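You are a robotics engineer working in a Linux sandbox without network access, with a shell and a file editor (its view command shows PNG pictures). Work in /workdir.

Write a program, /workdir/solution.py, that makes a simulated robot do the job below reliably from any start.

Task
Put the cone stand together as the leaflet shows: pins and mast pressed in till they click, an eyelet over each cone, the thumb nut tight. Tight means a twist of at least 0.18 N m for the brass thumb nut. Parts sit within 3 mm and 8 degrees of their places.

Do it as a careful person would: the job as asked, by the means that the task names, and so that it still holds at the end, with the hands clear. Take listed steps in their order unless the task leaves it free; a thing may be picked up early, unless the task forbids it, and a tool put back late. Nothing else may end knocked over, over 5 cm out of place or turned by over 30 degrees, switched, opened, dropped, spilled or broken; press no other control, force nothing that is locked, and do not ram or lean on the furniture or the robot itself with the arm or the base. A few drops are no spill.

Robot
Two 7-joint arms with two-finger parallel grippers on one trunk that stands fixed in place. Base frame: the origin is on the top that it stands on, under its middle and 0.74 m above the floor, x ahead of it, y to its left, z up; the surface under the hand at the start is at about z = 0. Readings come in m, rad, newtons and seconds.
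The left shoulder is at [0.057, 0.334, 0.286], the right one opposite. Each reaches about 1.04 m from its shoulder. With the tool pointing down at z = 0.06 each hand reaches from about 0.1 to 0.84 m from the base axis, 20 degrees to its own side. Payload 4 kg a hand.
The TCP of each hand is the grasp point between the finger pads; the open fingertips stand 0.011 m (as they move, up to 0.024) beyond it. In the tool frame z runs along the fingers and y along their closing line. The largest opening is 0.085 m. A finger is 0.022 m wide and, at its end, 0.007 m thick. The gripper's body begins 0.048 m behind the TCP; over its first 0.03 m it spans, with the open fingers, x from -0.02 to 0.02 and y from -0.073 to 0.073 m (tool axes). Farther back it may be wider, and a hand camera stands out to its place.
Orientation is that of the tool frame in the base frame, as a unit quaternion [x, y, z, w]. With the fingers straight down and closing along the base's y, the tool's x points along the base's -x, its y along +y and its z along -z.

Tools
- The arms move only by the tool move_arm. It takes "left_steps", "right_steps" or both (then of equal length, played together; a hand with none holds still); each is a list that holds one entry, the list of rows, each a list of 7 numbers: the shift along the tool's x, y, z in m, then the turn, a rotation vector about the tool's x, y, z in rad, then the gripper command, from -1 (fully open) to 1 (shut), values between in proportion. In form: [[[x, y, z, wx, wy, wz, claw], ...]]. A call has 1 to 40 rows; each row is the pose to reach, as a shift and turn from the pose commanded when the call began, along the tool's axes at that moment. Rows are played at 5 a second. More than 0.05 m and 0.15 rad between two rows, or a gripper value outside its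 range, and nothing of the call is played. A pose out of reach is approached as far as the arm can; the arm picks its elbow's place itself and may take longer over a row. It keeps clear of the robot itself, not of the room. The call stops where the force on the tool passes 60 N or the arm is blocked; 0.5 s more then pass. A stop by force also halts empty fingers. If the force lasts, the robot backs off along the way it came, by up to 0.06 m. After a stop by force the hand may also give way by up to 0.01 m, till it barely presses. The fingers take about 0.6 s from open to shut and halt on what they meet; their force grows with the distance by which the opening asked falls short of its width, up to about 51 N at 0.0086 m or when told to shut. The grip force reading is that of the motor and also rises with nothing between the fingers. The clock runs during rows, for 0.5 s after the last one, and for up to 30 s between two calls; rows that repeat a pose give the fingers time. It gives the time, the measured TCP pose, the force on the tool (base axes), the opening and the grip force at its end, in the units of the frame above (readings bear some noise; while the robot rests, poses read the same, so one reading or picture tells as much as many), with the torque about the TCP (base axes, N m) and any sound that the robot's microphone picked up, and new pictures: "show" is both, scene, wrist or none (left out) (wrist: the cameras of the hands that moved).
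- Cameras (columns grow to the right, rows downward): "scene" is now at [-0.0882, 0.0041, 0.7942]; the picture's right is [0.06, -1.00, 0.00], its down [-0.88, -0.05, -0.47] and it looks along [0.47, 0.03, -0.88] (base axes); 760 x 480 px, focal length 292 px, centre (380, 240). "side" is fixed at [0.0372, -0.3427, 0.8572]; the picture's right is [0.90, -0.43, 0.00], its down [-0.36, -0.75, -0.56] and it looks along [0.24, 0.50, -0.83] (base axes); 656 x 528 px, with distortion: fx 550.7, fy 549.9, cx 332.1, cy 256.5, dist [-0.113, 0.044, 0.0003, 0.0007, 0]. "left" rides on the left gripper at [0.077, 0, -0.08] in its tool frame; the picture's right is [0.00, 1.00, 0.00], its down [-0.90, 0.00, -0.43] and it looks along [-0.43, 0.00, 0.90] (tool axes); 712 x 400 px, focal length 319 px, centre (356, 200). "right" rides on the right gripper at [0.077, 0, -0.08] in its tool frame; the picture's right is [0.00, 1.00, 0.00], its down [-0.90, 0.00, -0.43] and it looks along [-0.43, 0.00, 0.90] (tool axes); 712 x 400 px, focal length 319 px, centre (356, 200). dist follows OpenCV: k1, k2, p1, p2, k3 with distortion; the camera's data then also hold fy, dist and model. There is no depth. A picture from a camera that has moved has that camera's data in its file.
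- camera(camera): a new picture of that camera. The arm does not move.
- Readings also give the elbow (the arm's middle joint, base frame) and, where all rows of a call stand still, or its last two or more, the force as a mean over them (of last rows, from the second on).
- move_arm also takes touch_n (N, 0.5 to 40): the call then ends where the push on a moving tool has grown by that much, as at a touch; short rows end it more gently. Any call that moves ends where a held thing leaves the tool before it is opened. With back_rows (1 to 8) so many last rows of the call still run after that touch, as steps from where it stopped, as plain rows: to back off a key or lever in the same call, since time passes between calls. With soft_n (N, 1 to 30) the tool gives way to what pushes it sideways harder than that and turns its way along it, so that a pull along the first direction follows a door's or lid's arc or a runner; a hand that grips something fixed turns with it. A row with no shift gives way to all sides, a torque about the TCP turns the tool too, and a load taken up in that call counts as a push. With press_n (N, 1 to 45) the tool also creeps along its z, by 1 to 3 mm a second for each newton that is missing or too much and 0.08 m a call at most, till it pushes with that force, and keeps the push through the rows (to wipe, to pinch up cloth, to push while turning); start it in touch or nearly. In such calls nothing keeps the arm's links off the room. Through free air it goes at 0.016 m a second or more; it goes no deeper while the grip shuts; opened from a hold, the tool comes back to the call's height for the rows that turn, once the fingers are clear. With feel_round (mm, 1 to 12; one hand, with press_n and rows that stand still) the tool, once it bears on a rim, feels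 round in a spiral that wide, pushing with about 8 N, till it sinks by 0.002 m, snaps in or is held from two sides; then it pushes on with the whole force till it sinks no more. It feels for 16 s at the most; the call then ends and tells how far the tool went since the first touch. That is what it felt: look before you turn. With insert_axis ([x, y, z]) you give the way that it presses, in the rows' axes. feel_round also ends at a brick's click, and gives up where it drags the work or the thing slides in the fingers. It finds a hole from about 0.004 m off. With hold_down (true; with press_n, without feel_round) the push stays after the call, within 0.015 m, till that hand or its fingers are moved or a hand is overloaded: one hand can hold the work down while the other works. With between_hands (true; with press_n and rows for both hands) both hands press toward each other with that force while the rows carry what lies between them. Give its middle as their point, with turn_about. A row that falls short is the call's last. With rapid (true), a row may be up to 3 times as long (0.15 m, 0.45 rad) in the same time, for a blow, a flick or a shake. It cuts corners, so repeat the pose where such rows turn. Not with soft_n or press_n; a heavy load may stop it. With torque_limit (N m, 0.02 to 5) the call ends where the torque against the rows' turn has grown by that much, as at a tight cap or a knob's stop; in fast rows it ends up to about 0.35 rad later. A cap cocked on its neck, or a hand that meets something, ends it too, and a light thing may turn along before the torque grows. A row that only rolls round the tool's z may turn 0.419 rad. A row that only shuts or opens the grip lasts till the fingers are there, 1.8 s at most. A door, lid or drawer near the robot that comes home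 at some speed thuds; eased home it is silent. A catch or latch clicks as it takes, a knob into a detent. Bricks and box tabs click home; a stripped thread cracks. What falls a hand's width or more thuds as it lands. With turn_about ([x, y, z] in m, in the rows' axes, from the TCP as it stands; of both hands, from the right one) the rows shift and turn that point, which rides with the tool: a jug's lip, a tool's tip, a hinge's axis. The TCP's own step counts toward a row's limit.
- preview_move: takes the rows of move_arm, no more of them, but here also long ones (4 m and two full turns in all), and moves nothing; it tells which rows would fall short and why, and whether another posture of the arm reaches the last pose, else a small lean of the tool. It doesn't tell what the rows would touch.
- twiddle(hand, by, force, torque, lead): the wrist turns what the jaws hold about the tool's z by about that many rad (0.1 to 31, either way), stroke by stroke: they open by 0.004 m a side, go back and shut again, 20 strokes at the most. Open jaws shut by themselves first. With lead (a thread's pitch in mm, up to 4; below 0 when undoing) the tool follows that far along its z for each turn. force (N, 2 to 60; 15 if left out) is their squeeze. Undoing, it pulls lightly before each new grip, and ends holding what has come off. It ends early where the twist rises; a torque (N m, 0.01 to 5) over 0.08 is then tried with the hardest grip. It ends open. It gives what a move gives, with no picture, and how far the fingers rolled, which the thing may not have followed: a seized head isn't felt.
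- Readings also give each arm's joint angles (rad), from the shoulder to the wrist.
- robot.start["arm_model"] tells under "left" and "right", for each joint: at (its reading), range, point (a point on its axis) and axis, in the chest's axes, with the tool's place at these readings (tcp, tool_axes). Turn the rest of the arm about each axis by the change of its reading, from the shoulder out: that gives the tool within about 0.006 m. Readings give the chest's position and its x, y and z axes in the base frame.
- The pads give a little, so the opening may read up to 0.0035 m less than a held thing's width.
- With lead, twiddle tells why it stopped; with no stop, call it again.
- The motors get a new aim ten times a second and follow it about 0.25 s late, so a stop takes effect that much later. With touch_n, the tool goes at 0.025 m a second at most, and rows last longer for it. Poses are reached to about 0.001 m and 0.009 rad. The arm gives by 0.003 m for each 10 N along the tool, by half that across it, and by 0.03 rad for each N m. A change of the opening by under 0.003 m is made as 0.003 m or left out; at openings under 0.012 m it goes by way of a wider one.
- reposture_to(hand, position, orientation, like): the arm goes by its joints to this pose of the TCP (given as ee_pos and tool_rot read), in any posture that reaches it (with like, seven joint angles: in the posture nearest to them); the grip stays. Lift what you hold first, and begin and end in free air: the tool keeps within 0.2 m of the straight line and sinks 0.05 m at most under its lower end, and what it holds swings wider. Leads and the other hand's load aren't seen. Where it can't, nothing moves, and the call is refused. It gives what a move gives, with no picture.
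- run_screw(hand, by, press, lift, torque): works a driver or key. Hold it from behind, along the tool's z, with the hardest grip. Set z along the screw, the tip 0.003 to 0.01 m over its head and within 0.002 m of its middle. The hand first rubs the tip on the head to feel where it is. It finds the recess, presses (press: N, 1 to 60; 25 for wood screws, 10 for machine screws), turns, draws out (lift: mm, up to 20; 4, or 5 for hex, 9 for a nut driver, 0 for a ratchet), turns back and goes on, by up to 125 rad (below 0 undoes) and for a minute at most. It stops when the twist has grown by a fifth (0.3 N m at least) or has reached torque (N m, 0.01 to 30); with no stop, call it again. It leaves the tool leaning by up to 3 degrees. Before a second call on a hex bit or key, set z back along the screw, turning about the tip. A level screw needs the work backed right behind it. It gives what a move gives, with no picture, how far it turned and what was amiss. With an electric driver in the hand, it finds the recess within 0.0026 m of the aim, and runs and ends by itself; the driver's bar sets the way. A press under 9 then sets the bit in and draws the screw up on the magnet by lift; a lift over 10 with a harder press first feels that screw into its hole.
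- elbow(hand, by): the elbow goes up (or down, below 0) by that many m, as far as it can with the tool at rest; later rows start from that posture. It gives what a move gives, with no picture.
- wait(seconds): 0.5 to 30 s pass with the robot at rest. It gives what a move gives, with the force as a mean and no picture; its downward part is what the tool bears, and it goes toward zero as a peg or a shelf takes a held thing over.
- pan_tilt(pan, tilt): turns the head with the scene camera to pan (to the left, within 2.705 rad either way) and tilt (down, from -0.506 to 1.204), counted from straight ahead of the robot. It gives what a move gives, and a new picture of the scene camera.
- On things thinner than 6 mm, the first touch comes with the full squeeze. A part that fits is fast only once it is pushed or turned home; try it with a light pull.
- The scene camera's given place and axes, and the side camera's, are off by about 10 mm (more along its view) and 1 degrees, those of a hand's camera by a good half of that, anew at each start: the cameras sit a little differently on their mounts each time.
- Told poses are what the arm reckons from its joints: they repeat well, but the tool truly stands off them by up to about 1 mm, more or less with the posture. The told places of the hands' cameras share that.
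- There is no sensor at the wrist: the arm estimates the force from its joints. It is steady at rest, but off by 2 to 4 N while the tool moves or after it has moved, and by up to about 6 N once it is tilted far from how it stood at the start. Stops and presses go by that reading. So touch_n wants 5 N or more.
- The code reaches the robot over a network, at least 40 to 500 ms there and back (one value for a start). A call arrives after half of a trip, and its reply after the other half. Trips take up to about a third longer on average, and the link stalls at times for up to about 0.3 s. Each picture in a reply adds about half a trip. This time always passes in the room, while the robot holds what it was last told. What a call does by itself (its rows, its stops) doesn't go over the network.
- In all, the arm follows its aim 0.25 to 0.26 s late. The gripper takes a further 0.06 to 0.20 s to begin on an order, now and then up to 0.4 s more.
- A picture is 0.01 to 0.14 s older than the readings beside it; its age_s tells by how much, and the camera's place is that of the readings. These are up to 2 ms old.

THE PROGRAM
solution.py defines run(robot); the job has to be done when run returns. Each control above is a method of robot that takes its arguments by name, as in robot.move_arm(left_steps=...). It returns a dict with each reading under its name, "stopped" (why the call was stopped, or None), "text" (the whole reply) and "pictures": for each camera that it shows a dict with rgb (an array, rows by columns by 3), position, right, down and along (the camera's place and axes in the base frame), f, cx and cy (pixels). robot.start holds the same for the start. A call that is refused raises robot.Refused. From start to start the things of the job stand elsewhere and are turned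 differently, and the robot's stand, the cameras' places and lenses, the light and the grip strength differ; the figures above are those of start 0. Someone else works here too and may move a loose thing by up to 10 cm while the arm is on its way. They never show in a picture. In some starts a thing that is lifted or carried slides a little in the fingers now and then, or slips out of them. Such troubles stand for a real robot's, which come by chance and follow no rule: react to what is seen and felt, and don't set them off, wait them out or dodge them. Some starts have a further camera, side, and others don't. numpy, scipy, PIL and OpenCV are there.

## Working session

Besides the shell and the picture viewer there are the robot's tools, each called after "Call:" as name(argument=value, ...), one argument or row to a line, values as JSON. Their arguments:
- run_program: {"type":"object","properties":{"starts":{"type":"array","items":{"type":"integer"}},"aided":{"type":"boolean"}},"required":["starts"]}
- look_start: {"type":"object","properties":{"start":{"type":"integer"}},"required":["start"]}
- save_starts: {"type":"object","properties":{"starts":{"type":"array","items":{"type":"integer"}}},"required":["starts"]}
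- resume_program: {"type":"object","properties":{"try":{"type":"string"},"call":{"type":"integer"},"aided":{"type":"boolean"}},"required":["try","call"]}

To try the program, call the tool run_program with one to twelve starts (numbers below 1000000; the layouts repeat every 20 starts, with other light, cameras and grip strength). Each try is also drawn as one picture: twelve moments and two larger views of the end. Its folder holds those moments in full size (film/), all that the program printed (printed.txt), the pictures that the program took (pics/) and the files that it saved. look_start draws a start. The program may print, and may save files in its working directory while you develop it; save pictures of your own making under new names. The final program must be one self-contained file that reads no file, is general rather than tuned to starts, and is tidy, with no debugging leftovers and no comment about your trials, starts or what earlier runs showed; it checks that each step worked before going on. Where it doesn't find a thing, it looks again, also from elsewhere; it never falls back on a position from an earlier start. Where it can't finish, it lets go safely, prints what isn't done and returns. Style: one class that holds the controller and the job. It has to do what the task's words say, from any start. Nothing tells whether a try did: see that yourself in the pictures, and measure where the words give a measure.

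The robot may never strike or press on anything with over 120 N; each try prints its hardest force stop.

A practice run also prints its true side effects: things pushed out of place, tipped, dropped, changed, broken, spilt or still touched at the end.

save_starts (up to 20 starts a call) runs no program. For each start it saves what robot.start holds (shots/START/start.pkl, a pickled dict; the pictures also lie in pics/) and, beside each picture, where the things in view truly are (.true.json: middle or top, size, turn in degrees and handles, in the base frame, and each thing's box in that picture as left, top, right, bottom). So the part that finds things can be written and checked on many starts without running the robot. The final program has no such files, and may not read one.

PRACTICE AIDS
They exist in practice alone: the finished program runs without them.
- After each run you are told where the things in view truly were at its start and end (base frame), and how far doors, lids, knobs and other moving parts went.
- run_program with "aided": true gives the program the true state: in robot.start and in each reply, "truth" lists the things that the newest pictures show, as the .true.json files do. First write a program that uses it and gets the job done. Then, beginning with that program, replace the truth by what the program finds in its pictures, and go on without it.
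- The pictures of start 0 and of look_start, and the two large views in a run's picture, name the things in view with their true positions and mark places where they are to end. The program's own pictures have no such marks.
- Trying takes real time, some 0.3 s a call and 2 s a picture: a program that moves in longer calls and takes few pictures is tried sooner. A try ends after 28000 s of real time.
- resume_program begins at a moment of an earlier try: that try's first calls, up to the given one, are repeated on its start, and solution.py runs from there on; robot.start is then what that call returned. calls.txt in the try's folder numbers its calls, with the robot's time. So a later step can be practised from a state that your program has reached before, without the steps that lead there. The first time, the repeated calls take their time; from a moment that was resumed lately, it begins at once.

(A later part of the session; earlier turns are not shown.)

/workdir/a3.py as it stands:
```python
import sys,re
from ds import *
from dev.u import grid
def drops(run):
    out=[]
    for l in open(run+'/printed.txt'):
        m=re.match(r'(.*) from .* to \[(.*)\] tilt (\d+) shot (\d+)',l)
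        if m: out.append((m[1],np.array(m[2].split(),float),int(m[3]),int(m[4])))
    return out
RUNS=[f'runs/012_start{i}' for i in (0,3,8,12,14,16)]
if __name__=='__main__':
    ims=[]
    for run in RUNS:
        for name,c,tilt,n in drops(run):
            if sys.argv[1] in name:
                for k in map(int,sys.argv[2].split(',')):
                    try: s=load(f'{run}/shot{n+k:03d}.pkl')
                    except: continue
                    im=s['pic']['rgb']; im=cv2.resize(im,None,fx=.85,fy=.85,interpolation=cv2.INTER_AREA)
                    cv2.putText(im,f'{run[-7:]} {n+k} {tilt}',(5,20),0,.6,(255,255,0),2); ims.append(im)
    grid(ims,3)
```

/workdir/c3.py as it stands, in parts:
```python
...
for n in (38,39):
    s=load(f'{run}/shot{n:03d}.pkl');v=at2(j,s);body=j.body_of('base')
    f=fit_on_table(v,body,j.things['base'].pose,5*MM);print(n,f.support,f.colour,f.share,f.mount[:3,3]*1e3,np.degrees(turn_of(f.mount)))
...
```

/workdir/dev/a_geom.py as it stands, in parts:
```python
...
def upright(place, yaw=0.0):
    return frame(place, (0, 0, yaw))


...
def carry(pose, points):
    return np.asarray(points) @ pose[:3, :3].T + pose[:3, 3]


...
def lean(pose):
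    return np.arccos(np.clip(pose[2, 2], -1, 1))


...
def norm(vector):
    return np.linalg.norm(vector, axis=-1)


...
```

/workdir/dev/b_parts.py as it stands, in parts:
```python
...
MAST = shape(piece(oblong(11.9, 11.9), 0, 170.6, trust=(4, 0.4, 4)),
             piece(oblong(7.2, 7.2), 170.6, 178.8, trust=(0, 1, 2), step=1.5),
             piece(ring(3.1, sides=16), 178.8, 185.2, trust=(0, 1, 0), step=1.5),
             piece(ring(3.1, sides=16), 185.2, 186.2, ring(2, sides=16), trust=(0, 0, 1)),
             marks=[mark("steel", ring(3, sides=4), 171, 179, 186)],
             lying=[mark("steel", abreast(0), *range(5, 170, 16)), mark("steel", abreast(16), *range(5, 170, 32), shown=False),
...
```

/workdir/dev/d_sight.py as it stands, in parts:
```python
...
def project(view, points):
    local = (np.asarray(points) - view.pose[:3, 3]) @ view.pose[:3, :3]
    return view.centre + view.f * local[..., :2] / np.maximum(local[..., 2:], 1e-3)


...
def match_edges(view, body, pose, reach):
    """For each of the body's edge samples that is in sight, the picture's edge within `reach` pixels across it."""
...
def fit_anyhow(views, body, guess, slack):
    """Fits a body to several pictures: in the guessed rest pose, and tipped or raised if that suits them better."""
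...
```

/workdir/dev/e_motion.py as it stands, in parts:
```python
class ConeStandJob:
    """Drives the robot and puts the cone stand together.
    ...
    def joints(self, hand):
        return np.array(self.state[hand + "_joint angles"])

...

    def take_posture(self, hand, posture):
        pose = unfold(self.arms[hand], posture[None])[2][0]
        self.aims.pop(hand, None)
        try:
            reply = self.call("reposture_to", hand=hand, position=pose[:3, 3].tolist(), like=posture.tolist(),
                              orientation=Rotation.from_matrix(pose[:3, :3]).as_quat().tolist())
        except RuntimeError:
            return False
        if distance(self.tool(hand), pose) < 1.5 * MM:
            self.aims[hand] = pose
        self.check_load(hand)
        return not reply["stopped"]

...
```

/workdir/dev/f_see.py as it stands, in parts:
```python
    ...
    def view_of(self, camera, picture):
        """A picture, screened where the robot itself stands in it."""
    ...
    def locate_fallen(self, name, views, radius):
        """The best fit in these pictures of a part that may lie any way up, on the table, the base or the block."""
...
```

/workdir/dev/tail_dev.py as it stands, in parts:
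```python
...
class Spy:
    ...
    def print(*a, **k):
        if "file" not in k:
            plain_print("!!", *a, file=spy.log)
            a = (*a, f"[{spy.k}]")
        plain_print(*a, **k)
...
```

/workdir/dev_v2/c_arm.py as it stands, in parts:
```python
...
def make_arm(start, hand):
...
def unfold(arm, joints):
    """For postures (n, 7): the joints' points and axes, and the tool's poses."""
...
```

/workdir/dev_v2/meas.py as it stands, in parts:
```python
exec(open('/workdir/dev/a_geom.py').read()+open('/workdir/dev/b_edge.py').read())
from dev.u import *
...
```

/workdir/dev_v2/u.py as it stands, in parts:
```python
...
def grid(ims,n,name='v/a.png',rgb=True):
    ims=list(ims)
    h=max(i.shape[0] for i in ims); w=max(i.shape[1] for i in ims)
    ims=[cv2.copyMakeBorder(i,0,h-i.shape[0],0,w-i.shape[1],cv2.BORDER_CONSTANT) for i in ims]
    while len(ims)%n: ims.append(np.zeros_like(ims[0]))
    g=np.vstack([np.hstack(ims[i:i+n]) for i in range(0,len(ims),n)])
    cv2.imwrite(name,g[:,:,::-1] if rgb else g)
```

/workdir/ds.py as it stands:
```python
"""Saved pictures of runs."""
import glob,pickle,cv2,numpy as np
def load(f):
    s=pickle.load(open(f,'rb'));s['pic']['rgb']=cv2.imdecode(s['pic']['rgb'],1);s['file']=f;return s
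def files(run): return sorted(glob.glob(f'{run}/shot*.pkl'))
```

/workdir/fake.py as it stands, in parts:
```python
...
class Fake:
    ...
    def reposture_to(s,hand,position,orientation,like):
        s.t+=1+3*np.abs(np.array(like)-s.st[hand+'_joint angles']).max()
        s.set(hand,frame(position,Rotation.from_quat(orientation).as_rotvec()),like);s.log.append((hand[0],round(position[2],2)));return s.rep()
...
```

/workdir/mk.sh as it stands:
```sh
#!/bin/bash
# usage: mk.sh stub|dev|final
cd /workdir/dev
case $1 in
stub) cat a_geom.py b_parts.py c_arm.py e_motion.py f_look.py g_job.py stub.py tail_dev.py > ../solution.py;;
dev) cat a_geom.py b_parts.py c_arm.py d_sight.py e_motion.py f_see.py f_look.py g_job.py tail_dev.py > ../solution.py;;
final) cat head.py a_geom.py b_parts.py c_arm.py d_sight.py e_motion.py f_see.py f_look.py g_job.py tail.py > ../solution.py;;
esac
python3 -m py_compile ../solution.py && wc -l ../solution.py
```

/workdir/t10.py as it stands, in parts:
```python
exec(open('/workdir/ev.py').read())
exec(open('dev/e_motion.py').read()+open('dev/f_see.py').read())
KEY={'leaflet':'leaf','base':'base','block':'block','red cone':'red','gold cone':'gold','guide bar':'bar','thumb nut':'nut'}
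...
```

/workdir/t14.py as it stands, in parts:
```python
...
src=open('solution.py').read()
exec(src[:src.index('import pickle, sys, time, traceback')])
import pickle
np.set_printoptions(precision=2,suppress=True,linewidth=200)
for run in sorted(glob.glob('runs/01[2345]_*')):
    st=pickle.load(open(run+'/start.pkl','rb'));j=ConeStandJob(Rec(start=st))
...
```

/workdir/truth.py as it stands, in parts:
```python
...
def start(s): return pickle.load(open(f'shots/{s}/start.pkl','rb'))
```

View /workdir/v/a.png

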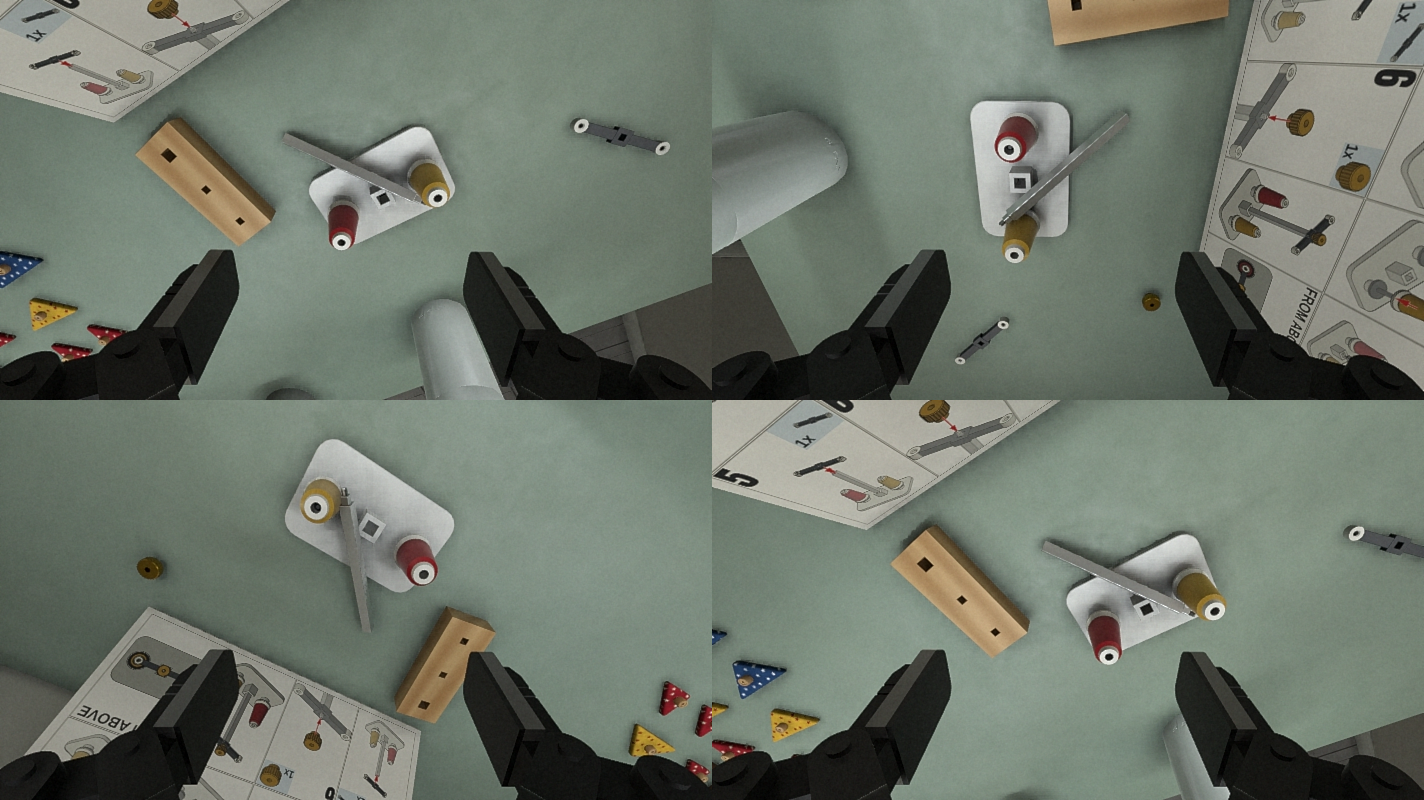

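```bash
cd /workdir && sed -i "s/glob.glob('runs\/01\[2345\]_\*')/glob.glob('runs\/01[345]_*')/" t14.py && python3 t14.py; cat b1.py | head -30
```

```text
013_start0 240 ok left dev 0.15 sink 0.000 self 0.226 0.248 [-0.7  0.2 -0.   1.5 -0.   1.4  1.7] [ 1.   0.2 -0.1  1.8  0.   1.1  2.1]
013_start13 155 ok right dev 0.09 sink 0.045 self 0.187 0.254 [-0.3  0.8 -0.4  1.6 -0.6  1.3  2.3] [ 0.7  0.4 -0.   2.2  0.8  0.9  0.7]
013_start13 178 ok right dev 0.10 sink 0.038 self 0.132 0.168 [ 1.5  0.7  0.4  2.   0.5  1.2 -2.6] [-0.5  0.6  0.   2.  -0.7  1.1 -0.5]
013_start5 286 ok right dev 0.08 sink 0.064 self 0.170 0.170 [-1.   0.3 -1.2  1.9  0.4  1.1  2.8] [ 0.8  0.8  0.8  1.4  0.3  1.7 -2.1]
013_start5 295 ok right dev 0.07 sink 0.046 self 0.154 0.205 [ 0.8  0.8  0.8  1.4  0.3  1.7 -2.1] [-1.9  0.1  0.1  2.1 -0.6  1.2 -0.9]
013_start5 326 ok right dev 0.07 sink 0.046 self 0.155 0.187 [-0.1  0.9  0.8  1.8  0.1  1.3 -2.3] [-1.7  0.5  0.1  2.1 -0.6  1.1 -0.4]
014_start0 143 ok left dev 0.19 sink 0.000 self 0.169 0.169 [-1.2 -0.1 -0.1  1.8 -0.   1.4  2.2] [ 1.   0.2 -0.1  1.8  0.   1.1  2.1]
014_start1 218 REFUSED left dev 0.06 sink 0.043 self 0.029 0.029 [-1.   0.9 -0.7  2.4 -0.1  0.8  2.4] [-0.1   0.6   0.    1.92  0.38  1.18  0.38]
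014_start1 219 ok left dev 0.00 sink 0.000 self 0.029 0.070 [-1.   0.8 -0.8  2.3 -0.1  0.9  2.4] [-1.   0.9 -0.7  2.4 -0.1  0.8  2.4]
014_start1 222 REFUSED left dev 0.04 sink 0.000 self 0.069 0.069 [-1.1  0.7 -0.9  2.3 -0.2  1.   2.4] [-1.09  0.65  0.    2.22 -0.76  0.79 -0.32]
014_start1 223 ok left dev 0.00 sink 0.000 self 0.029 0.029 [-1.   0.9 -0.7  2.4 -0.1  0.8  2.4] [-1.1  0.7 -0.9  2.3 -0.2  1.   2.4]
014_start1 226 REFUSED left dev 0.08 sink 0.008 self 0.039 0.040 [-1.2  0.6 -1.   2.3 -0.3  1.2  2.4] [0.06 0.57 0.   2.2  0.68 0.88 0.42]
014_start1 230 REFUSED left dev 0.06 sink 0.000 self 0.042 0.042 [-1.3  0.4 -1.1  2.2 -0.3  1.4  2.4] [-0.91  0.71  0.    1.99 -0.44  0.99 -0.31]
014_start1 307 REFUSED left dev 0.10 sink 0.052 self 0.114 0.176 [-1.5  0.9 -0.8  1.9 -0.1  1.2  2.3] [0.22 0.38 0.   2.44 0.99 0.75 0.47]
014_start1 311 REFUSED left dev 0.03 sink 0.000 self 0.154 0.158 [-1.5  0.8 -0.9  1.9 -0.1  1.3  2.3] [-0.76  0.64  0.    2.2  -0.59  0.84 -0.29]
014_start1 315 REFUSED left dev 0.06 sink 0.000 self 0.127 0.153 [-1.6  0.7 -0.9  1.8 -0.2  1.5  2.2] [-0.93  0.6   0.    2.45 -1.04  0.66 -0.15]
014_start4 252 ok right dev 0.14 sink 0.066 self 0.206 0.223 [ 1.3  0.7 -0.7  1.6  1.2  1.7 -2.4] [ 1.4  0.5 -0.   1.6 -0.7  1.3 -1.2]
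014_start4 285 ok left dev 0.35 sink 0.002 self 0.149 0.219 [-0.3  0.   0.2  1.7 -0.   1.4 -0.6] [-2.9  1.1  1.2  1.9 -0.2  1.4 -2. ]
014_start4 293 REFUSED left dev 0.29 sink 0.064 self 0.119 0.150 [-2.9  1.1  1.2  1.9 -0.3  1.4 -2. ] [-0.91  0.41  0.    2.35 -0.82  0.83 -0.48]
014_start4 297 REFUSED left dev 0.29 sink 0.023 self 0.122 0.134 [-2.8  1.   1.3  1.9 -0.2  1.5 -2. ] [-0.75  0.6   0.    2.11 -0.55  0.96 -0.38]
014_start4 301 REFUSED left dev 0.33 sink 0.011 self 0.138 0.138 [-2.8  1.   1.4  1.8 -0.1  1.6 -1.9] [-0.55  0.67  0.    1.9  -0.31  1.14 -0.28]
014_start4 305 REFUSED left dev 0.35 sink 0.000 self 0.109 0.109 [-2.8  0.9  1.5  1.8  0.   1.7 -1.9] [-0.34  0.78  0.    1.79 -0.12  1.18 -0.1 ]
014_start4 309 REFUSED left dev 0.36 sink 0.000 self 0.116 0.116 [-2.7  0.8  1.5  1.7  0.1  1.8 -1.9] [-0.13  0.79  0.    1.78  0.07  1.19  0.08]
014_start4 313 REFUSED left dev 0.42 sink 0.002 self 0.138 0.138 [-2.7  0.7  1.6  1.5  0.2  1.9 -1.8] [-0.8   0.68  0.    2.12 -0.93  0.78 -0.47]
014_start4 317 REFUSED left dev 0.44 sink 0.001 self 0.135 0.135 [-2.7  0.7  1.6  1.4  0.3  2.  -1.7] [-0.69  0.78  0.    1.81 -0.55  1.05 -0.47]
014_start5 453 ok right dev 0.00 sink 0.000 self 0.018 0.160 [-0.3 -0.1  0.   2.  -0.   1.2 -0.7] [-0.8 -0.3 -0.4  2.2 -0.1  1.3 -2.7]
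014_start5 456 ok right dev 0.00 sink 0.000 self 0.018 0.018 [-0.8 -0.3 -0.4  2.2 -0.1  1.3 -2.7] [-0.3 -0.1 -0.   2.  -0.   1.3 -1.8]
014_start6 150 ok left dev 0.17 sink 0.000 self 0.185 0.185 [ 0.1 -0.   0.1  1.8  0.   1.4  0.1] [ 1.3  1.  -0.   0.7  0.   1.4 -1.3]
014_start6 160 ok left dev 0.18 sink 0.000 self 0.177 0.373 [ 1.3  1.  -0.   0.7  0.   1.4 -1.3] [ 0.  -0.   0.1  1.8 -0.   1.4 -1. ]
014_start6 173 ok left dev 0.19 sink 0.000 self 0.177 0.177 [ 0.  -0.   0.1  1.8 -0.   1.4 -1. ] [ 1.3  1.1 -0.   0.6  0.   1.4 -1.3]
exec(open('t4.py').read().split("RUNS=")[0])
from a3 import drops,RUNS
KEY = {"first pin": "spool pin", "second pin": "spool pin", "red cone": "red thread", "gold cone": "gold thread", "mast": "square mast", "guide bar": "guide bar", "thumb nut": "thumb nut"}
RESTS={'pin':(0,34,90,105.5,120),'cone':(0,85,97,110,180),'mast':(0,70,82,90,98,110),'bar':(0,),'nut':(0,53,90,180)}
def at2(j,s):
    j.mounts=s['mounts'];j.head_error=s['extra']['head_error'];j.table_end=s['extra']['table_end'];return at(j,s)
def fallen(self,name,views,around,radius):
    part=STEPS[name];body=part.body
    solids=[carry(pose,solid.corners) for b,pose in self.standing((name,'base','block','leaflet')) for solid in b.solids]
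    views=[screened(v,solids,2) for v in views]
    step=np.clip(body.radius/14,4*MM,0.006)
    places=np.stack(np.meshgrid(np.arange(-0.15,0.8,step),np.arange(-0.85,0.7,step),[0]),-1).reshape(-1,3)
    places=places[norm(places-around*[1,1,0])<radius]
    for b,pose in self.walls(): places=places[gap_to_body(np.c_[places+8*MM*UP,np.zeros(len(places))][:,None],b,pose)>0]
    floors=[places]
    for b,pose in self.standing((name,)):
        for carrier,heights in ((BASE,(10,22,35)),(BLOCK,(32,))):
            if b is carrier:
                over=gap_to_body(np.c_[places+8*MM*UP,np.zeros(len(places))][:,None],b,pose)<0.005
                floors+=[places[over]+h*MM*UP for h in heights[:1 if len(views)==1 else 3]]
    places=np.vstack(floors)
    fits=[]
    for deg in RESTS[name.split()[-1]]:
        span=2*np.pi/(part.sides if deg%180==0 else 1)
        yaws=[0] if deg%180==0 and part.sides==ROUND else np.arange(0,span,min(1.3*step/body.radius,0.4))
        for g in best_poses(views,body,resting(body,deg),yaws,places,8 if body is NUT and deg%180 else 4):
            f=fit_anyhow(views,body,g,1.5*step);f.deg=deg;fits.append(f)
    return sorted([f for f in fits if f.share>0.3],key=lambda f:-f.score)
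def err(name,f,s):
    c=carry(f.pose,STEPS[name].body.middle)
```

```bash
cd /workdir && sed -n '/^23[2-9] /,$p' runs/014_start1/log.txt | grep -vE "set_fingers|/reach move" | cut -c1-250 | head -90; sed -n 1,3p runs/014_start1/calls.txt | cut -c1-300; grep -n "^218\|^ *218" runs/014_start1/calls.txt | cut -c1-600
```

```text
232 cpu 0.0 shot 51 left recover/look
## measure_load thumb nut True slant 140.5 at [189, 232, 268] lean 165/180 err [-0.1, 0.2, 10.9]
233 t 486 cpu 0.2 recover/lift_out/rise move_arm l  [0.1956, 0.2424, 0.3271] w 0.0248 F [1.6, -1.7, -2.3]  
## choose_set_down ('left', 'thumb nut') left cost 5.2 tool lean 35 cam -0.6 rest 105
234 t 498 cpu 0.6 recover/set_aside/travel/take_posture reposture_to l  [0.3101, 0.4645, 0.1262] w 0.0248 F [0.2, -0.4, 0.6] dq 0.01 q [0.2, 0.4, -0.0, 2.4, 1.0, 0.7, 0.5] 
236 cpu 0.0 shot 52 left recover/set_aside/look
## measure_load thumb nut True slant 140.5 at [309, 467, 56] lean 105/90 err [0.3, -13.5, 2.5]
238 t 503 cpu 0.0 recover/set_aside/lower move_arm l {'touch_n': 10} [0.3098, 0.4659, 0.0257] w 0.0248 F [2.2, -3.1, 7.6]  
240 t 507 cpu 0.0 recover/set_aside/let_go/rise move_arm l  [0.3088, 0.466, 0.0775] w 0.0389 F [1.1, -1.0, -1.6]  
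241 t 510 cpu 0.0 recover/set_aside wait l  [0.309, 0.4659, 0.0775] w 0.0389 F [1.0, -1.0, -1.6]  
243 t 516 cpu 0.0 set_aside/inspect/views_round/travel/take_posture reposture_to l  [0.3097, 0.5187, 0.1796] w 0.0389 F [2.5, -2.7, -0.2] dq 0.04 q [-0.6, 0.2, 0.0, 2.1, -0.0, 0.8, -0.9] 
245 cpu 0.0 shot 53 left recover/set_aside/inspect/views_round/look
246 t 525 cpu 0.5 set_aside/inspect/views_round/travel/take_posture reposture_to l  [0.3527, 0.4443, 0.1297] w 0.085 F [1.9, -0.7, 0.7] dq 0.03 q [-0.4, 0.3, -0.0, 2.2, 0.0, 0.7, 0.9] 
247 cpu 0.0 shot 54 left recover/set_aside/inspect/views_round/look
248 t 530 cpu 0.4 set_aside/inspect/views_round/travel/take_posture reposture_to l  [0.2664, 0.4438, 0.1295] w 0.085 F [3.1, -1.6, -0.2] dq 0.01 q [-1.5, 0.4, -1.2, 2.4, 0.6, 0.7, 2.5] 
249 cpu 0.0 shot 55 left recover/set_aside/inspect/views_round/look
## locate_fallen thumb nut views 3 score 0.81 at [311, 481, 13] lean 90/90 err [0.7, -0.5, -0.4]
## fitting_grasp ('thumb nut',) none
## turning_grasp ('thumb nut',) left cost 10.1 tool lean 54 cam 0.8 slant 36 tcp [-14.0, 0.0, 25.0]
251 t 537 cpu 0.1 take/pick/close_in/travel/take_posture reposture_to l  [0.3107, 0.4972, 0.1468] w 0.0389 F [1.6, -3.8, -1.2] dq 0.00 q [-1.5, 1.0, -0.8, 1.7, -0.0, 1.4, 2.3] 
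252 cpu 0.0 shot 56 left take/pick/close_in/look
254 cpu 0.0 shot 57 left take/pick/close_in/look
256 t 543 cpu 0.0 take/pick/lower move_arm l {'touch_n': 10} [0.3101, 0.4967, 0.0259] w 0.0389 F [1.3, -1.6, 1.6]  
258 t 547 cpu 0.0 take/lift_out/rise move_arm l  [0.3098, 0.4967, 0.0806] w 0.0252 F [3.1, -0.7, -0.6]  
## choose_set_down ('left', 'thumb nut') left cost 4.5 tool lean 35 cam -0.6 rest 0
259 t 557 cpu 0.7 take/set_aside/travel/take_posture reposture_to l  [0.3213, 0.3908, 0.0975] w 0.0252 F [1.7, -0.5, -1.0] dq 0.02 q [-0.3, 0.7, 0.0, 1.9, -0.1, 1.2, -0.1] 
261 cpu 0.0 shot 58 left take/set_aside/look
## measure_load thumb nut True slant 35.5 at [309, 383, 53] lean 0/1 err [0.0, 0.2, 0.4]
263 t 562 cpu 0.0 take/set_aside/lower move_arm l {'touch_n': 10} [0.3221, 0.3913, 0.0261] w 0.0252 F [0.9, -3.1, 0.1]  
265 t 565 cpu 0.0 take/set_aside/let_go/rise move_arm l  [0.322, 0.391, 0.0712] w 0.0396 F [1.0, -1.7, -1.8]  
266 t 568 cpu 0.0 take/set_aside wait l  [0.3219, 0.391, 0.071] w 0.0396 F [1.0, -1.7, -1.7]  
268 t 572 cpu 0.0 set_aside/inspect/views_round/travel/take_posture reposture_to l  [0.3597, 0.3842, 0.1796] w 0.0396 F [1.2, -2.3, -0.5] dq 0.03 q [-0.2, 0.2, -0.0, 2.1, 0.0, 0.8, 0.2] 
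270 cpu 0.0 shot 59 left take/set_aside/inspect/views_round/look
271 t 580 cpu 0.4 set_aside/inspect/views_round/travel/take_posture reposture_to l  [0.2853, 0.4268, 0.1306] w 0.0853 F [1.7, -1.6, 0.2] dq 0.05 q [-0.4, 0.2, 0.1, 2.4, -0.0, 0.6, -1.7] 
272 cpu 0.0 shot 60 left take/set_aside/inspect/views_round/look
273 t 592 cpu 0.5 set_aside/inspect/views_round/travel/take_posture reposture_to l  [0.285, 0.3408, 0.1297] w 0.0853 F [-0.4, -1.5, -0.8] dq 0.04 q [-0.1, 0.1, -0.0, 2.4, 0.0, 0.6, 2.1] 
274 cpu 0.0 shot 61 left take/set_aside/inspect/views_round/look
## locate_fallen thumb nut views 3 score 0.95 at [311, 384, 9] lean 0/0 err [0.5, -0.2, -0.3]
## fitting_grasp ('thumb nut',) left cost 4.0 tool lean 0 cam 0.0 slant 0 tcp [0.0, 0.0, 30.0]
275 t 600 cpu 2.3 take/pick/make_room/travel/take_posture reposture_to r  [0.2798, -0.2899, 0.3397] w 0.0853 F [1.0, 1.7, 0.3] dq 0.06 q [0.2, -0.2, 0.0, 1.9, 0.0, 1.4, 1.9] 
277 t 608 cpu 0.2 take/pick/close_in/travel/take_posture reposture_to l  [0.3113, 0.3839, 0.1503] w 0.0504 F [2.7, -1.2, -0.2] dq 0.03 q [0.5, 0.2, 0.8, 2.3, -0.2, 0.7, -0.1] 
278 cpu 0.0 shot 62 left take/pick/close_in/look
280 cpu 0.0 shot 63 left take/pick/close_in/look
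282 t 615 cpu 0.0 take/pick/lower move_arm l {'touch_n': 10} [0.3102, 0.3834, 0.03] w 0.0504 F [2.6, 0.0, 2.6]  
284 t 618 cpu 0.0 take/lift_out/rise move_arm l  [0.311, 0.3836, 0.0834] w 0.0 F [1.1, 1.4, 0.5]  stopped in row 6 (left hand): the held thing left the tool; the commanded pose is now the measured one
!! Thumb nut: the thumb nut slipped out of the fingers.
285 t 620 cpu 0.0 recover/rise move_arm l  [0.3106, 0.384, 0.1496] w 0.0 F [1.5, -1.4, -1.0]  
286 t 624 cpu 0.0 recover wait l  [0.3107, 0.384, 0.1497] w 0.0 F [1.5, -1.5, -1.0]  
287 t 627 cpu 0.4 find/lookouts/views_round/travel/take_posture reposture_to l  [0.3543, 0.359, 0.2799] w 0.0 F [1.0, 0.1, -0.6] dq 0.12 q [0.0, 0.0, 0.1, 1.9, 0.0, 1.2, 0.6] 
289 cpu 0.0 shot 64 left find/lookouts/views_round/look
## locate_fallen thumb nut views 1 score 0.72 at [307, 425, 9] lean 0
290 t 631 cpu 0.7 search/inspect/views_round/travel/take_posture reposture_to l  [0.3563, 0.4251, 0.1796] w 0.0853 F [1.7, -2.0, 1.0] dq 0.01 q [-0.3, 0.2, 0.0, 2.1, -0.0, 0.8, 0.3] 
291 cpu 0.0 shot 65 left find/search/inspect/views_round/look
292 t 638 cpu 0.5 search/inspect/views_round/travel/take_posture reposture_to l  [0.2814, 0.4684, 0.1298] w 0.0853 F [2.5, -1.6, 0.0] dq 0.05 q [-0.5, 0.2, 0.1, 2.3, -0.0, 0.6, -1.5] 
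293 cpu 0.0 shot 66 left find/search/inspect/views_round/look
294 t 651 cpu 0.5 search/inspect/views_round/travel/take_posture reposture_to l  [0.2811, 0.3818, 0.1297] w 0.0853 F [0.3, -1.0, -0.4] dq 0.00 q [-0.2, 0.1, 0.0, 2.4, 0.0, 0.6, 2.3] 
295 cpu 0.0 shot 67 left find/search/inspect/views_round/look
## locate_fallen thumb nut views 3 score 0.47 at [301, 430, 9] lean 180
## fitting_grasp ('thumb nut',) none
## turning_grasp ('thumb nut',) left cost 28.3 tool lean 54 cam 0.8 slant 126 tcp [-13.0, 0.0, -6.0]
297 t 659 cpu 0.2 take/pick/close_in/travel/take_posture reposture_to l  [0.3005, 0.4424, 0.1443] w 0.0396 F [0.6, -2.6, -1.2] dq 0.01 q [-1.5, 0.9, -0.8, 1.9, -0.1, 1.2, 2.3] 
298 cpu 0.0 shot 68 left take/pick/close_in/look
## fitting_grasp ('thumb nut',) none
## turning_grasp ('thumb nut',) left cost 28.2 tool lean 54 cam 0.8 slant 126 tcp [-13.0, 0.0, -6.0]
299 t 662 cpu 1.9 take/pick/close_in/travel/take_posture reposture_to l  [0.3034, 0.4385, 0.1437] w 0.0392 F [0.9, -1.1, -0.4] dq 0.01 q [-1.5, 0.9, -0.8, 1.9, -0.1, 1.2, 2.3] 
300 cpu 0.0 shot 69 left take/pick/close_in/look
302 cpu 0.0 shot 70 left take/pick/close_in/look
303 t 667 cpu 0.1 take/pick/lower move_arm l {'touch_n': 10} [0.3033, 0.4378, 0.0235] w 0.0392 F [0.3, -2.3, -0.1]  
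305 t 671 cpu 0.0 take/lift_out/rise move_arm l  [0.3034, 0.4377, 0.0786] w 0.0248 F [0.1, -2.4, -1.7]  
## choose_set_down ('left', 'thumb nut') left cost 4.8 tool lean 36 cam -0.6 rest 90
307 reposture_to REFUSED it found no way there; nothing moved {'hand': 'left', 'position': [0.3099469402847485, 0.4538262680999744, 0.1280372244833407], 'like': [0.22028887681701104, 0.376063583306502, 0.0, 2.438474593262013, 0.9850269937992966, 0.75
308 t 674 cpu 0.0 take/set_aside/travel/take_posture reposture_to l  [0.3036, 0.4375, 0.1388] w 0.0248 F [-0.9, -1.4, -1.3] dq 0.00 q [-1.5, 0.9, -0.8, 1.9, -0.1, 1.2, 2.3] 
!! Thumb nut: the left arm didn't get through.
309 cpu 0.0 shot 71 left recover/look
## measure_load thumb nut True slant 140.2 at [304, 426, 134] lean 166/180 err [-0.5, 0.1, 10.2]
310 t 677 cpu 0.5 recover/lift_out/rise move_arm l  [0.3038, 0.4372, 0.1942] w 0.0248 F [0.8, -1.8, -1.9]  
## choose_set_down ('left', 'thumb nut') left cost 4.7 tool lean 35 cam -0.6 rest 105
311 reposture_to REFUSED it found no way there; nothing moved {'hand': 'left', 'position': [0.30991944549880734, 0.38844542427864204, 0.06850536357157783], 'like': [-0.759720847111371, 0.6449672585567177, 0.0, 2.1996638653307112, -0.5894201874939422,
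312 t 678 cpu 0.6 recover/set_aside/travel/take_posture reposture_to l  [0.3037, 0.4371, 0.194] w 0.0248 F [0.9, -1.9, -1.9] dq 0.00 q [-1.5, 0.8, -0.9, 1.9, -0.1, 1.3, 2.3] 
!! Thumb nut: the left arm didn't get through.
!! Giving up: the thumb nut couldn't be fitted.
313 cpu 0.0 shot 72 left withdraw/recover/look
## measure_load thumb nut True slant 140.2 at [304, 426, 190] lean 166/180 err [-0.5, 0.0, 10.9]
314 t 681 cpu 0.2 withdraw/recover/lift_out/rise move_arm l  [0.3038, 0.4368, 0.2489] w 0.0248 F [2.3, -0.5, -2.4]  
## choose_set_down ('left', 'thumb nut') left cost 4.9 tool lean 35 cam -0.6 rest 105
315 reposture_to REFUSED it found no way there; nothing moved {'hand': 'left', 'position': [0.30782377342637474, 0.38728398093214905, 0.06820033096767163], 'like': [-0.9306178878029749, 0.5957227612049025, 0.0, 2.452591015110256, -1.0447184029398198,
316 t 682 cpu 0.6 withdraw/recover/set_aside/travel/take_posture reposture_to l  [0.3038, 0.4368, 0.2487] w 0.0248 F [2.3, -0.5, -2.5] dq 0.00 q [-1.6, 0.7, -0.9, 1.8, -0.2, 1.5, 2.2] 
317 t 692 cpu 0.0 withdraw/lower move_arm l {'touch_n': 10} [0.3039, 0.4372, 0.0236] w 0.0248 F [0.8, -1.2, 2.3]  stopped in row 39 (left hand): the force on the tool changed by as much as was asked; the commanded pose now lies on the row's line, as 
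318 t 694 cpu 0.0 withdraw/lower move_arm l {'touch_n': 10} [0.3039, 0.4372, 0.0235] w 0.0248 F [1.2, -1.7, 0.9]  stopped in row 3 (left hand): the force on the tool changed by as much as was asked; the commanded pose now lies on the row's line, as f
319 t 695 cpu 0.0 withdraw/lower move_arm l {'touch_n': 10} [0.3039, 0.4373, 0.0235] w 0.0248 F [1.9, -1.6, 0.8]  stopped in row 3 (left hand): the force on the tool changed by as much as was asked; the commanded pose now lies on the row's line, as f
1 10.8 s reposture_to
2 15.7 s reposture_to
3 15.8 s camera
218:218 470.4 s reposture_to
```

```bash
cd /workdir && cat > solution.py <<'EOF'
exec(open('/workdir/dev/a_geom.py').read()+open('/workdir/dev/b_parts.py').read()+open('/workdir/dev/c_arm.py').read())
import pickle
def run(robot):
    st=pickle.load(open('/workdir/runs/014_start1/start.pkl','rb'))
    arm=make_arm(st,'left')
    state=dict(robot.start)
    def go(q,like=True):
        pose=unfold(arm,np.array(q)[None])[2][0]
        try:
            kw=dict(like=list(map(float,q))) if like else {}
            r=robot.reposture_to(hand='left',position=pose[:3,3].tolist(),orientation=Rotation.from_matrix(pose[:3,:3]).as_quat().tolist(),**kw)
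            state.update(r);print('ok',np.round(q,2),np.round(r['left_joint angles'],2),r['stopped'],round(r['time']));return True
        except robot.Refused as e:
            print('refused',np.round(q,2),e);return False
    a=np.array(state['left_joint angles']);b=np.array([-0.76,0.645,0,2.2,-0.589,0.84,-0.29])
    print(a)
    go(b)
    for t in (.25,.5,.75,1): go(a+t*(b-a))
    go(a)
    for t in (.75,.5,.25,0): go(a+t*(b-a))
EOF
```

```text
(no output)
```

Call:
resume_program(
  try="runs/014_start1",
  call=310,
)

```text
start 1: the program ran to its end; ended at 710 s after 10 calls; force stops 0; side effects: stand nut is still touched; picture: runs/015_start1/film.png
truly, at the start (base frame, m): cone stand base middle [0.283, 0.036, 0.018], turned 78.0 degrees; red thread cone middle [0.002, -0.211, 0.033], turned 20.0 degrees; gold thread cone middle [0.102, -0.131, 0.033], turned 6.0 degrees; thread guide bar middle [0.103, 0.119, 0.005], turned 53.0 degrees; spool pin middle [0.395, 0.238, 0.057], turned 29.0 degrees; spool pin middle [0.422, 0.19, 0.057], turned 29.0 degrees; square mast middle [0.448, 0.142, 0.101], turned -151.0 degrees; brass thumb nut middle [0.148, 0.256, 0.009], turned 77.0 degrees; cone stand leaflet middle [0.48, -0.08, 0.133], turned -136.0 degrees; parts block middle [0.422, 0.19, 0.016], turned -61.0 degrees; red small triangle patch middle [0.535, 0.45, 0.01], turned -135.0 degrees; blue large triangle patch middle [0.669, 0.349, 0.01], turned -133.0 degrees; yellow large triangle patch middle [0.63, 0.431, 0.01], turned -138.0 degrees
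truly, at the end (base frame, m): cone stand base middle [0.283, 0.035, 0.018], turned 78.0 degrees; red thread cone middle [0.272, -0.019, 0.059], turned -72.0 degrees; gold thread cone middle [0.295, 0.089, 0.059], turned -128.0 degrees; thread guide bar middle [0.283, 0.036, 0.186], turned 78.0 degrees; spool pin middle [0.272, -0.018, 0.048], turned -30.0 degrees; spool pin middle [0.294, 0.089, 0.048], turned -147.0 degrees; square mast middle [0.283, 0.035, 0.104], turned 168.0 degrees; brass thumb nut middle [0.305, 0.425, 0.009], turned -50.0 degrees; red small triangle patch middle [0.535, 0.45, 0.01], turned -135.0 degrees; parts block middle [0.421, 0.19, 0.016], turned -61.0 degrees; red small triangle patch middle [0.595, 0.51, 0.01], turned -135.0 degrees; yellow large triangle patch middle [0.63, 0.431, 0.01], turned -138.0 degrees; blue large triangle patch middle [0.669, 0.349, 0.01], turned -133.0 degrees; red small triangle patch middle [0.656, 0.57, 0.01], turned -135.0 degrees; cone stand leaflet middle [0.48, -0.08, 0.133], turned -136.0 degrees; green square patch middle [0.627, 0.684, 0.01], turned -132.0 degrees
[-1.433  1.183 -0.693  1.868  0.068  1.014  2.346]
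refused [-0.76  0.64  0.    2.2  -0.59  0.84 -0.29] it found no way there; nothing moved
ok [-1.26  1.05 -0.52  1.95 -0.1   0.97  1.69] [-1.26  1.05 -0.52  1.95 -0.09  0.98  1.68] None 691
ok [-1.1   0.91 -0.35  2.03 -0.26  0.93  1.03] [-1.1   0.92 -0.35  2.04 -0.26  0.92  1.03] None 694
ok [-0.93  0.78 -0.17  2.12 -0.42  0.88  0.37] [-0.92  0.78 -0.16  2.12 -0.43  0.88  0.38] None 697
ok [-0.76  0.64  0.    2.2  -0.59  0.84 -0.29] [-0.74  0.64  0.02  2.2  -0.6   0.85 -0.28] None 699
refused [-1.43  1.18 -0.69  1.87  0.07  1.01  2.35] it found no way there; nothing moved
ok [-0.93  0.78 -0.17  2.12 -0.42  0.88  0.37] [-0.93  0.78 -0.18  2.12 -0.42  0.88  0.37] None 702
ok [-1.1   0.91 -0.35  2.03 -0.26  0.93  1.03] [-1.11  0.92 -0.36  2.04 -0.26  0.92  1.02] None 705
ok [-1.26  1.05 -0.52  1.95 -0.1   0.97  1.69] [-1.28  1.06 -0.54  1.95 -0.08  0.97  1.67] None 708
ok [-1.43  1.18 -0.69  1.87  0.07  1.01  2.35] [-1.44  1.19 -0.71  1.87  0.08  1.02  2.33] None 710
```

```bash
cd /workdir && python3 - <<'EOF'
def sub(path, old, new):
    s=open(path).read(); assert s.count(old)==1,(path,old,s.count(old)); open(path,'w').write(s.replace(old,new))
sub('dev/e_motion.py','''    def take_posture(self, hand, posture):
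        pose =''','''    def take_posture(self, hand, posture, halvings=3):
        """Goes to a posture by the joints, in shorter legs where the whole way is refused; tells whether it got there."""
        pose =''')
sub('dev/e_motion.py','''        except RuntimeError:
            return False
''','''        except RuntimeError:
            legs = ((self.joints(hand) + posture) / 2, posture)
            return halvings > 0 and all(self.take_posture(hand, leg, halvings - 1) for leg in legs)
''')
EOF
./mk.sh dev
cat > lib.py <<'EOF'
"""offline helpers for the current solution.py (dev build)"""
import sys,time,glob,pickle
src=open('/workdir/solution.py').read()
exec(src[:src.index('import pickle, sys, time, traceback')])
from ds import files,load
from dev.u import grid
np.set_printoptions(precision=2,suppress=True,linewidth=200)
KEY = {"first pin": "spool pin", "second pin": "spool pin", "red cone": "red thread", "gold cone": "gold thread", "mast": "square mast", "guide bar": "guide bar", "thumb nut": "thumb nut"}
def setup(run):
    st=pickle.load(open(run+'/start.pkl','rb'));j=ConeStandJob(Rec(start=st));return j
def shot(run,n): return load(f'{run}/shot{n:03d}.pkl')
def at(j,s):
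    j.state.update(s['state']);j.things={k:Rec(**v) for k,v in s['things'].items()}
    j.mounts=s['mounts'];j.head_error=s['extra']['head_error'];j.table_end=s['extra']['table_end'];j.fallen=set(s['extra']['fallen']);j.decoys=[]
    return j.view_of(s['camera'],s['pic'])
def truth_of(s,name,near=None):
    ts=[t for t in s['truth'] or [] if KEY[name] in t['name']]
    return min(ts,key=lambda t:0 if near is None else norm(near-t['centre'])) if ts else None
def draw(v,rgb,items,z=3,pad=15):
    im=cv2.resize((255*(rgb/255.)**.7).astype(np.uint8),None,fx=z,fy=z,interpolation=cv2.INTER_CUBIC);al=[]
    for body,pose in items:
        m=match_edges(v,body,pose,1.5)
        if m is None: continue
        p=project(v,carry(pose,m.points));al.append(p)
        for q,o,s in zip((p+.5)*z-.5,m.offset,m.strength): cv2.circle(im,(int(q[0]*16),int(q[1]*16)),16,(0,255,255) if abs(o)<.7 and s>.3 else (255,0,255),-1,cv2.LINE_AA,4)
    if not al: return im[:10,:10]
    al=np.vstack(al);a=np.maximum(al.min(0)-pad,0).astype(int)*z;b=(al.max(0)+pad).astype(int)*z
    return im[a[1]:b[1],a[0]:b[0]]
EOF
cat > m1.py <<'EOF'
exec(open('lib.py').read())
run='runs/014_start5';j=setup(run);ss=[shot(run,n) for n in (35,36,37)];vs=[at(j,s) for s in ss]
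print(truth_of(ss[0],'mast'))
f=j.locate_fallen('mast',vs,.1);print(f.score,f.support,f.colour,f.share,carry(f.pose,MAST.middle),np.degrees(lean(f.pose)),f.pose[2,1])
ims=[draw(v,s['pic']['rgb'],[(MAST,f.pose)],4) for v,s in zip(vs,ss)]
for roll in np.arange(0,90,15):
    g=fit_anyhow(vs,MAST,f.pose@upright((0,0,0),np.radians(roll)),.004);print(roll,g.support,g.colour,carry(g.pose,MAST.middle)*1e3,np.degrees(lean(g.pose)),g.pose[2,1])
ims+=[cv2.resize(cv2.cvtColor((v.likeness['steel']*255).astype(np.uint8),cv2.COLOR_GRAY2RGB),None,fx=.8,fy=.8) for v in vs]
grid(ims,3)
EOF
python3 m1.py
```

```text
1758 ../solution.py
{'name': 'square mast', 'centre': [0.36, -0.342, 0.03], 'size': [0.012, 0.012, 0.186], 'yaw': -57.0, 'tilt': 76, 'foot_top_z': [0.0, 0.06]}
0.3003573935622613 0.5554957291786762 0.12968671753655783 0.7660377358490567 [ 0.36 -0.35  0.03] 74.90481869694831 0.08871265391718668
0 0.48280124078164693 0.08057887510948392 [ 361.69 -344.81   32.28] 74.90481869694831 0.08871265391718668
15 0.5374951754791416 0.07441684295857696 [ 361.63 -344.6    27.59] 75.5155058671785 0.168490168532953
30 0.5519125897158177 0.0726600480732385 [ 361.49 -344.52   27.42] 75.37741566832969 0.18666923291745546
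45 0.5380614697487273 0.06869523089400968 [ 361.46 -344.49   27.24] 75.01082646465045 0.2064184645079025
60 0.45693879298834494 0.05105149228622008 [ 359.69 -342.98   32.28] 74.90481869694831 0.8769620702186159
75 0.5119817549540767 0.0813267692409822 [ 361.8  -344.76   27.79] 75.39633159702402 0.955277187102093
```

View /workdir/v/a.png

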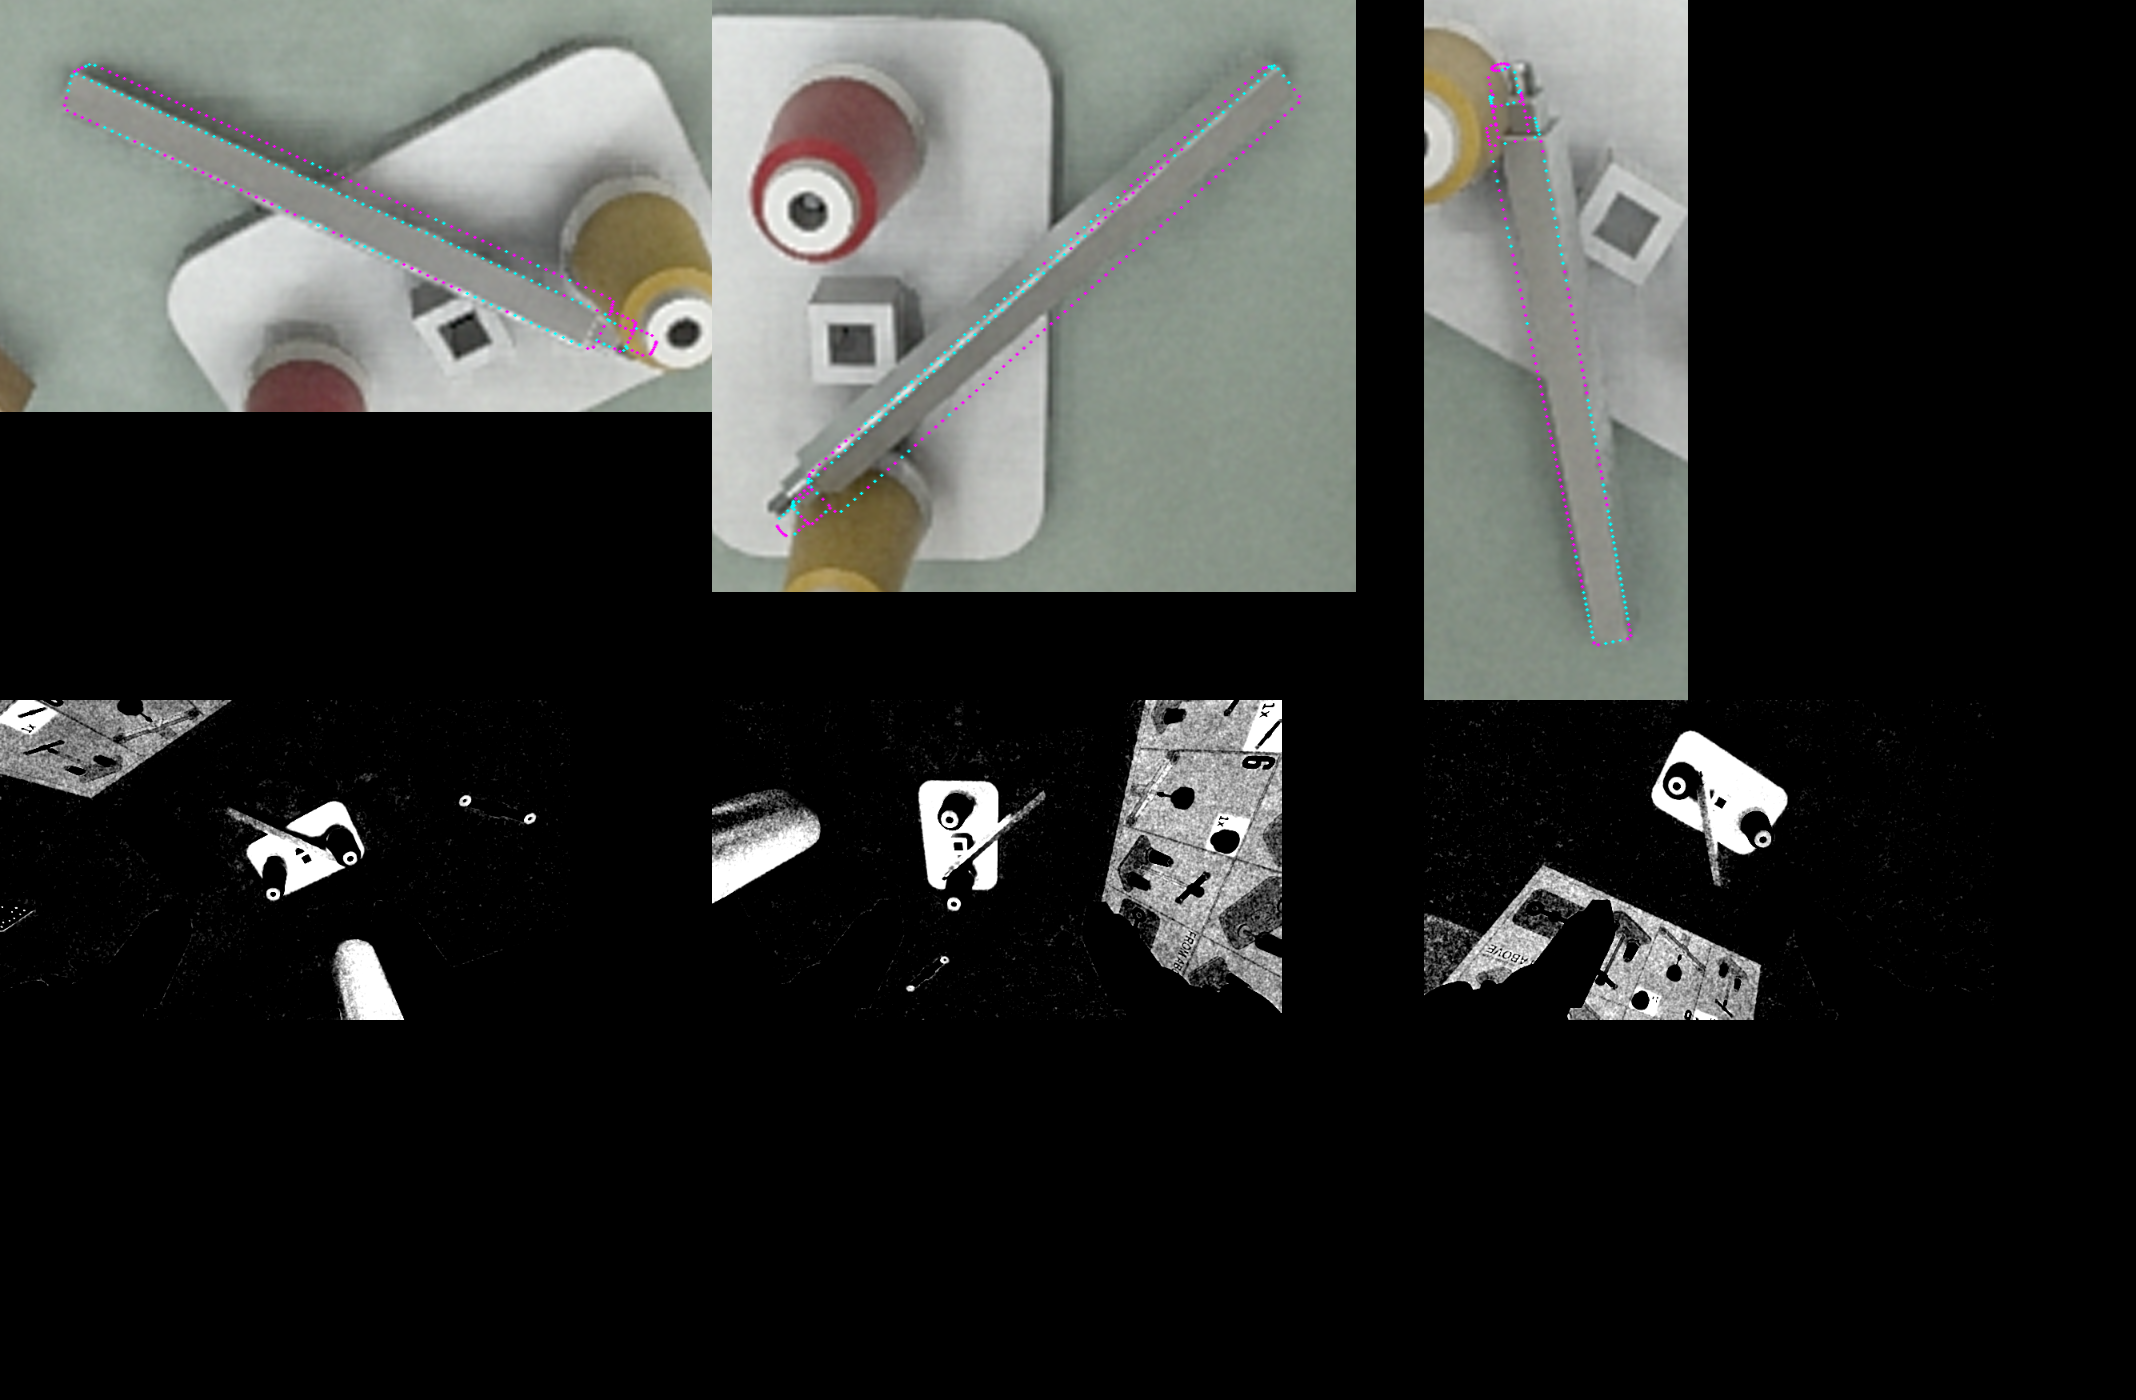

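```bash
cd /workdir && cat a3.py | head -40; cat ds.py; ls runs | wc -l; du -sh runs; df -h /workdir | tail -1
```

```text
import sys,re
from ds import *
from dev.u import grid
def drops(run):
    out=[]
    for l in open(run+'/printed.txt'):
        m=re.match(r'(.*) from .* to \[(.*)\] tilt (\d+) shot (\d+)',l)
        if m: out.append((m[1],np.array(m[2].split(),float),int(m[3]),int(m[4])))
    return out
RUNS=[f'runs/012_start{i}' for i in (0,3,8,12,14,16)]
if __name__=='__main__':
    ims=[]
    for run in RUNS:
        for name,c,tilt,n in drops(run):
            if sys.argv[1] in name:
                for k in map(int,sys.argv[2].split(',')):
                    try: s=load(f'{run}/shot{n+k:03d}.pkl')
                    except: continue
                    im=s['pic']['rgb']; im=cv2.resize(im,None,fx=.85,fy=.85,interpolation=cv2.INTER_AREA)
                    cv2.putText(im,f'{run[-7:]} {n+k} {tilt}',(5,20),0,.6,(255,255,0),2); ims.append(im)
    grid(ims,3)
"""Saved pictures of runs."""
import glob,pickle,cv2,numpy as np
def load(f):
    s=pickle.load(open(f,'rb'));s['pic']['rgb']=cv2.imdecode(s['pic']['rgb'],1);s['file']=f;return s
def files(run): return sorted(glob.glob(f'{run}/shot*.pkl'))
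52
2.6G	runs
/dev/vda        252G  4.1G   78G   6% /
```

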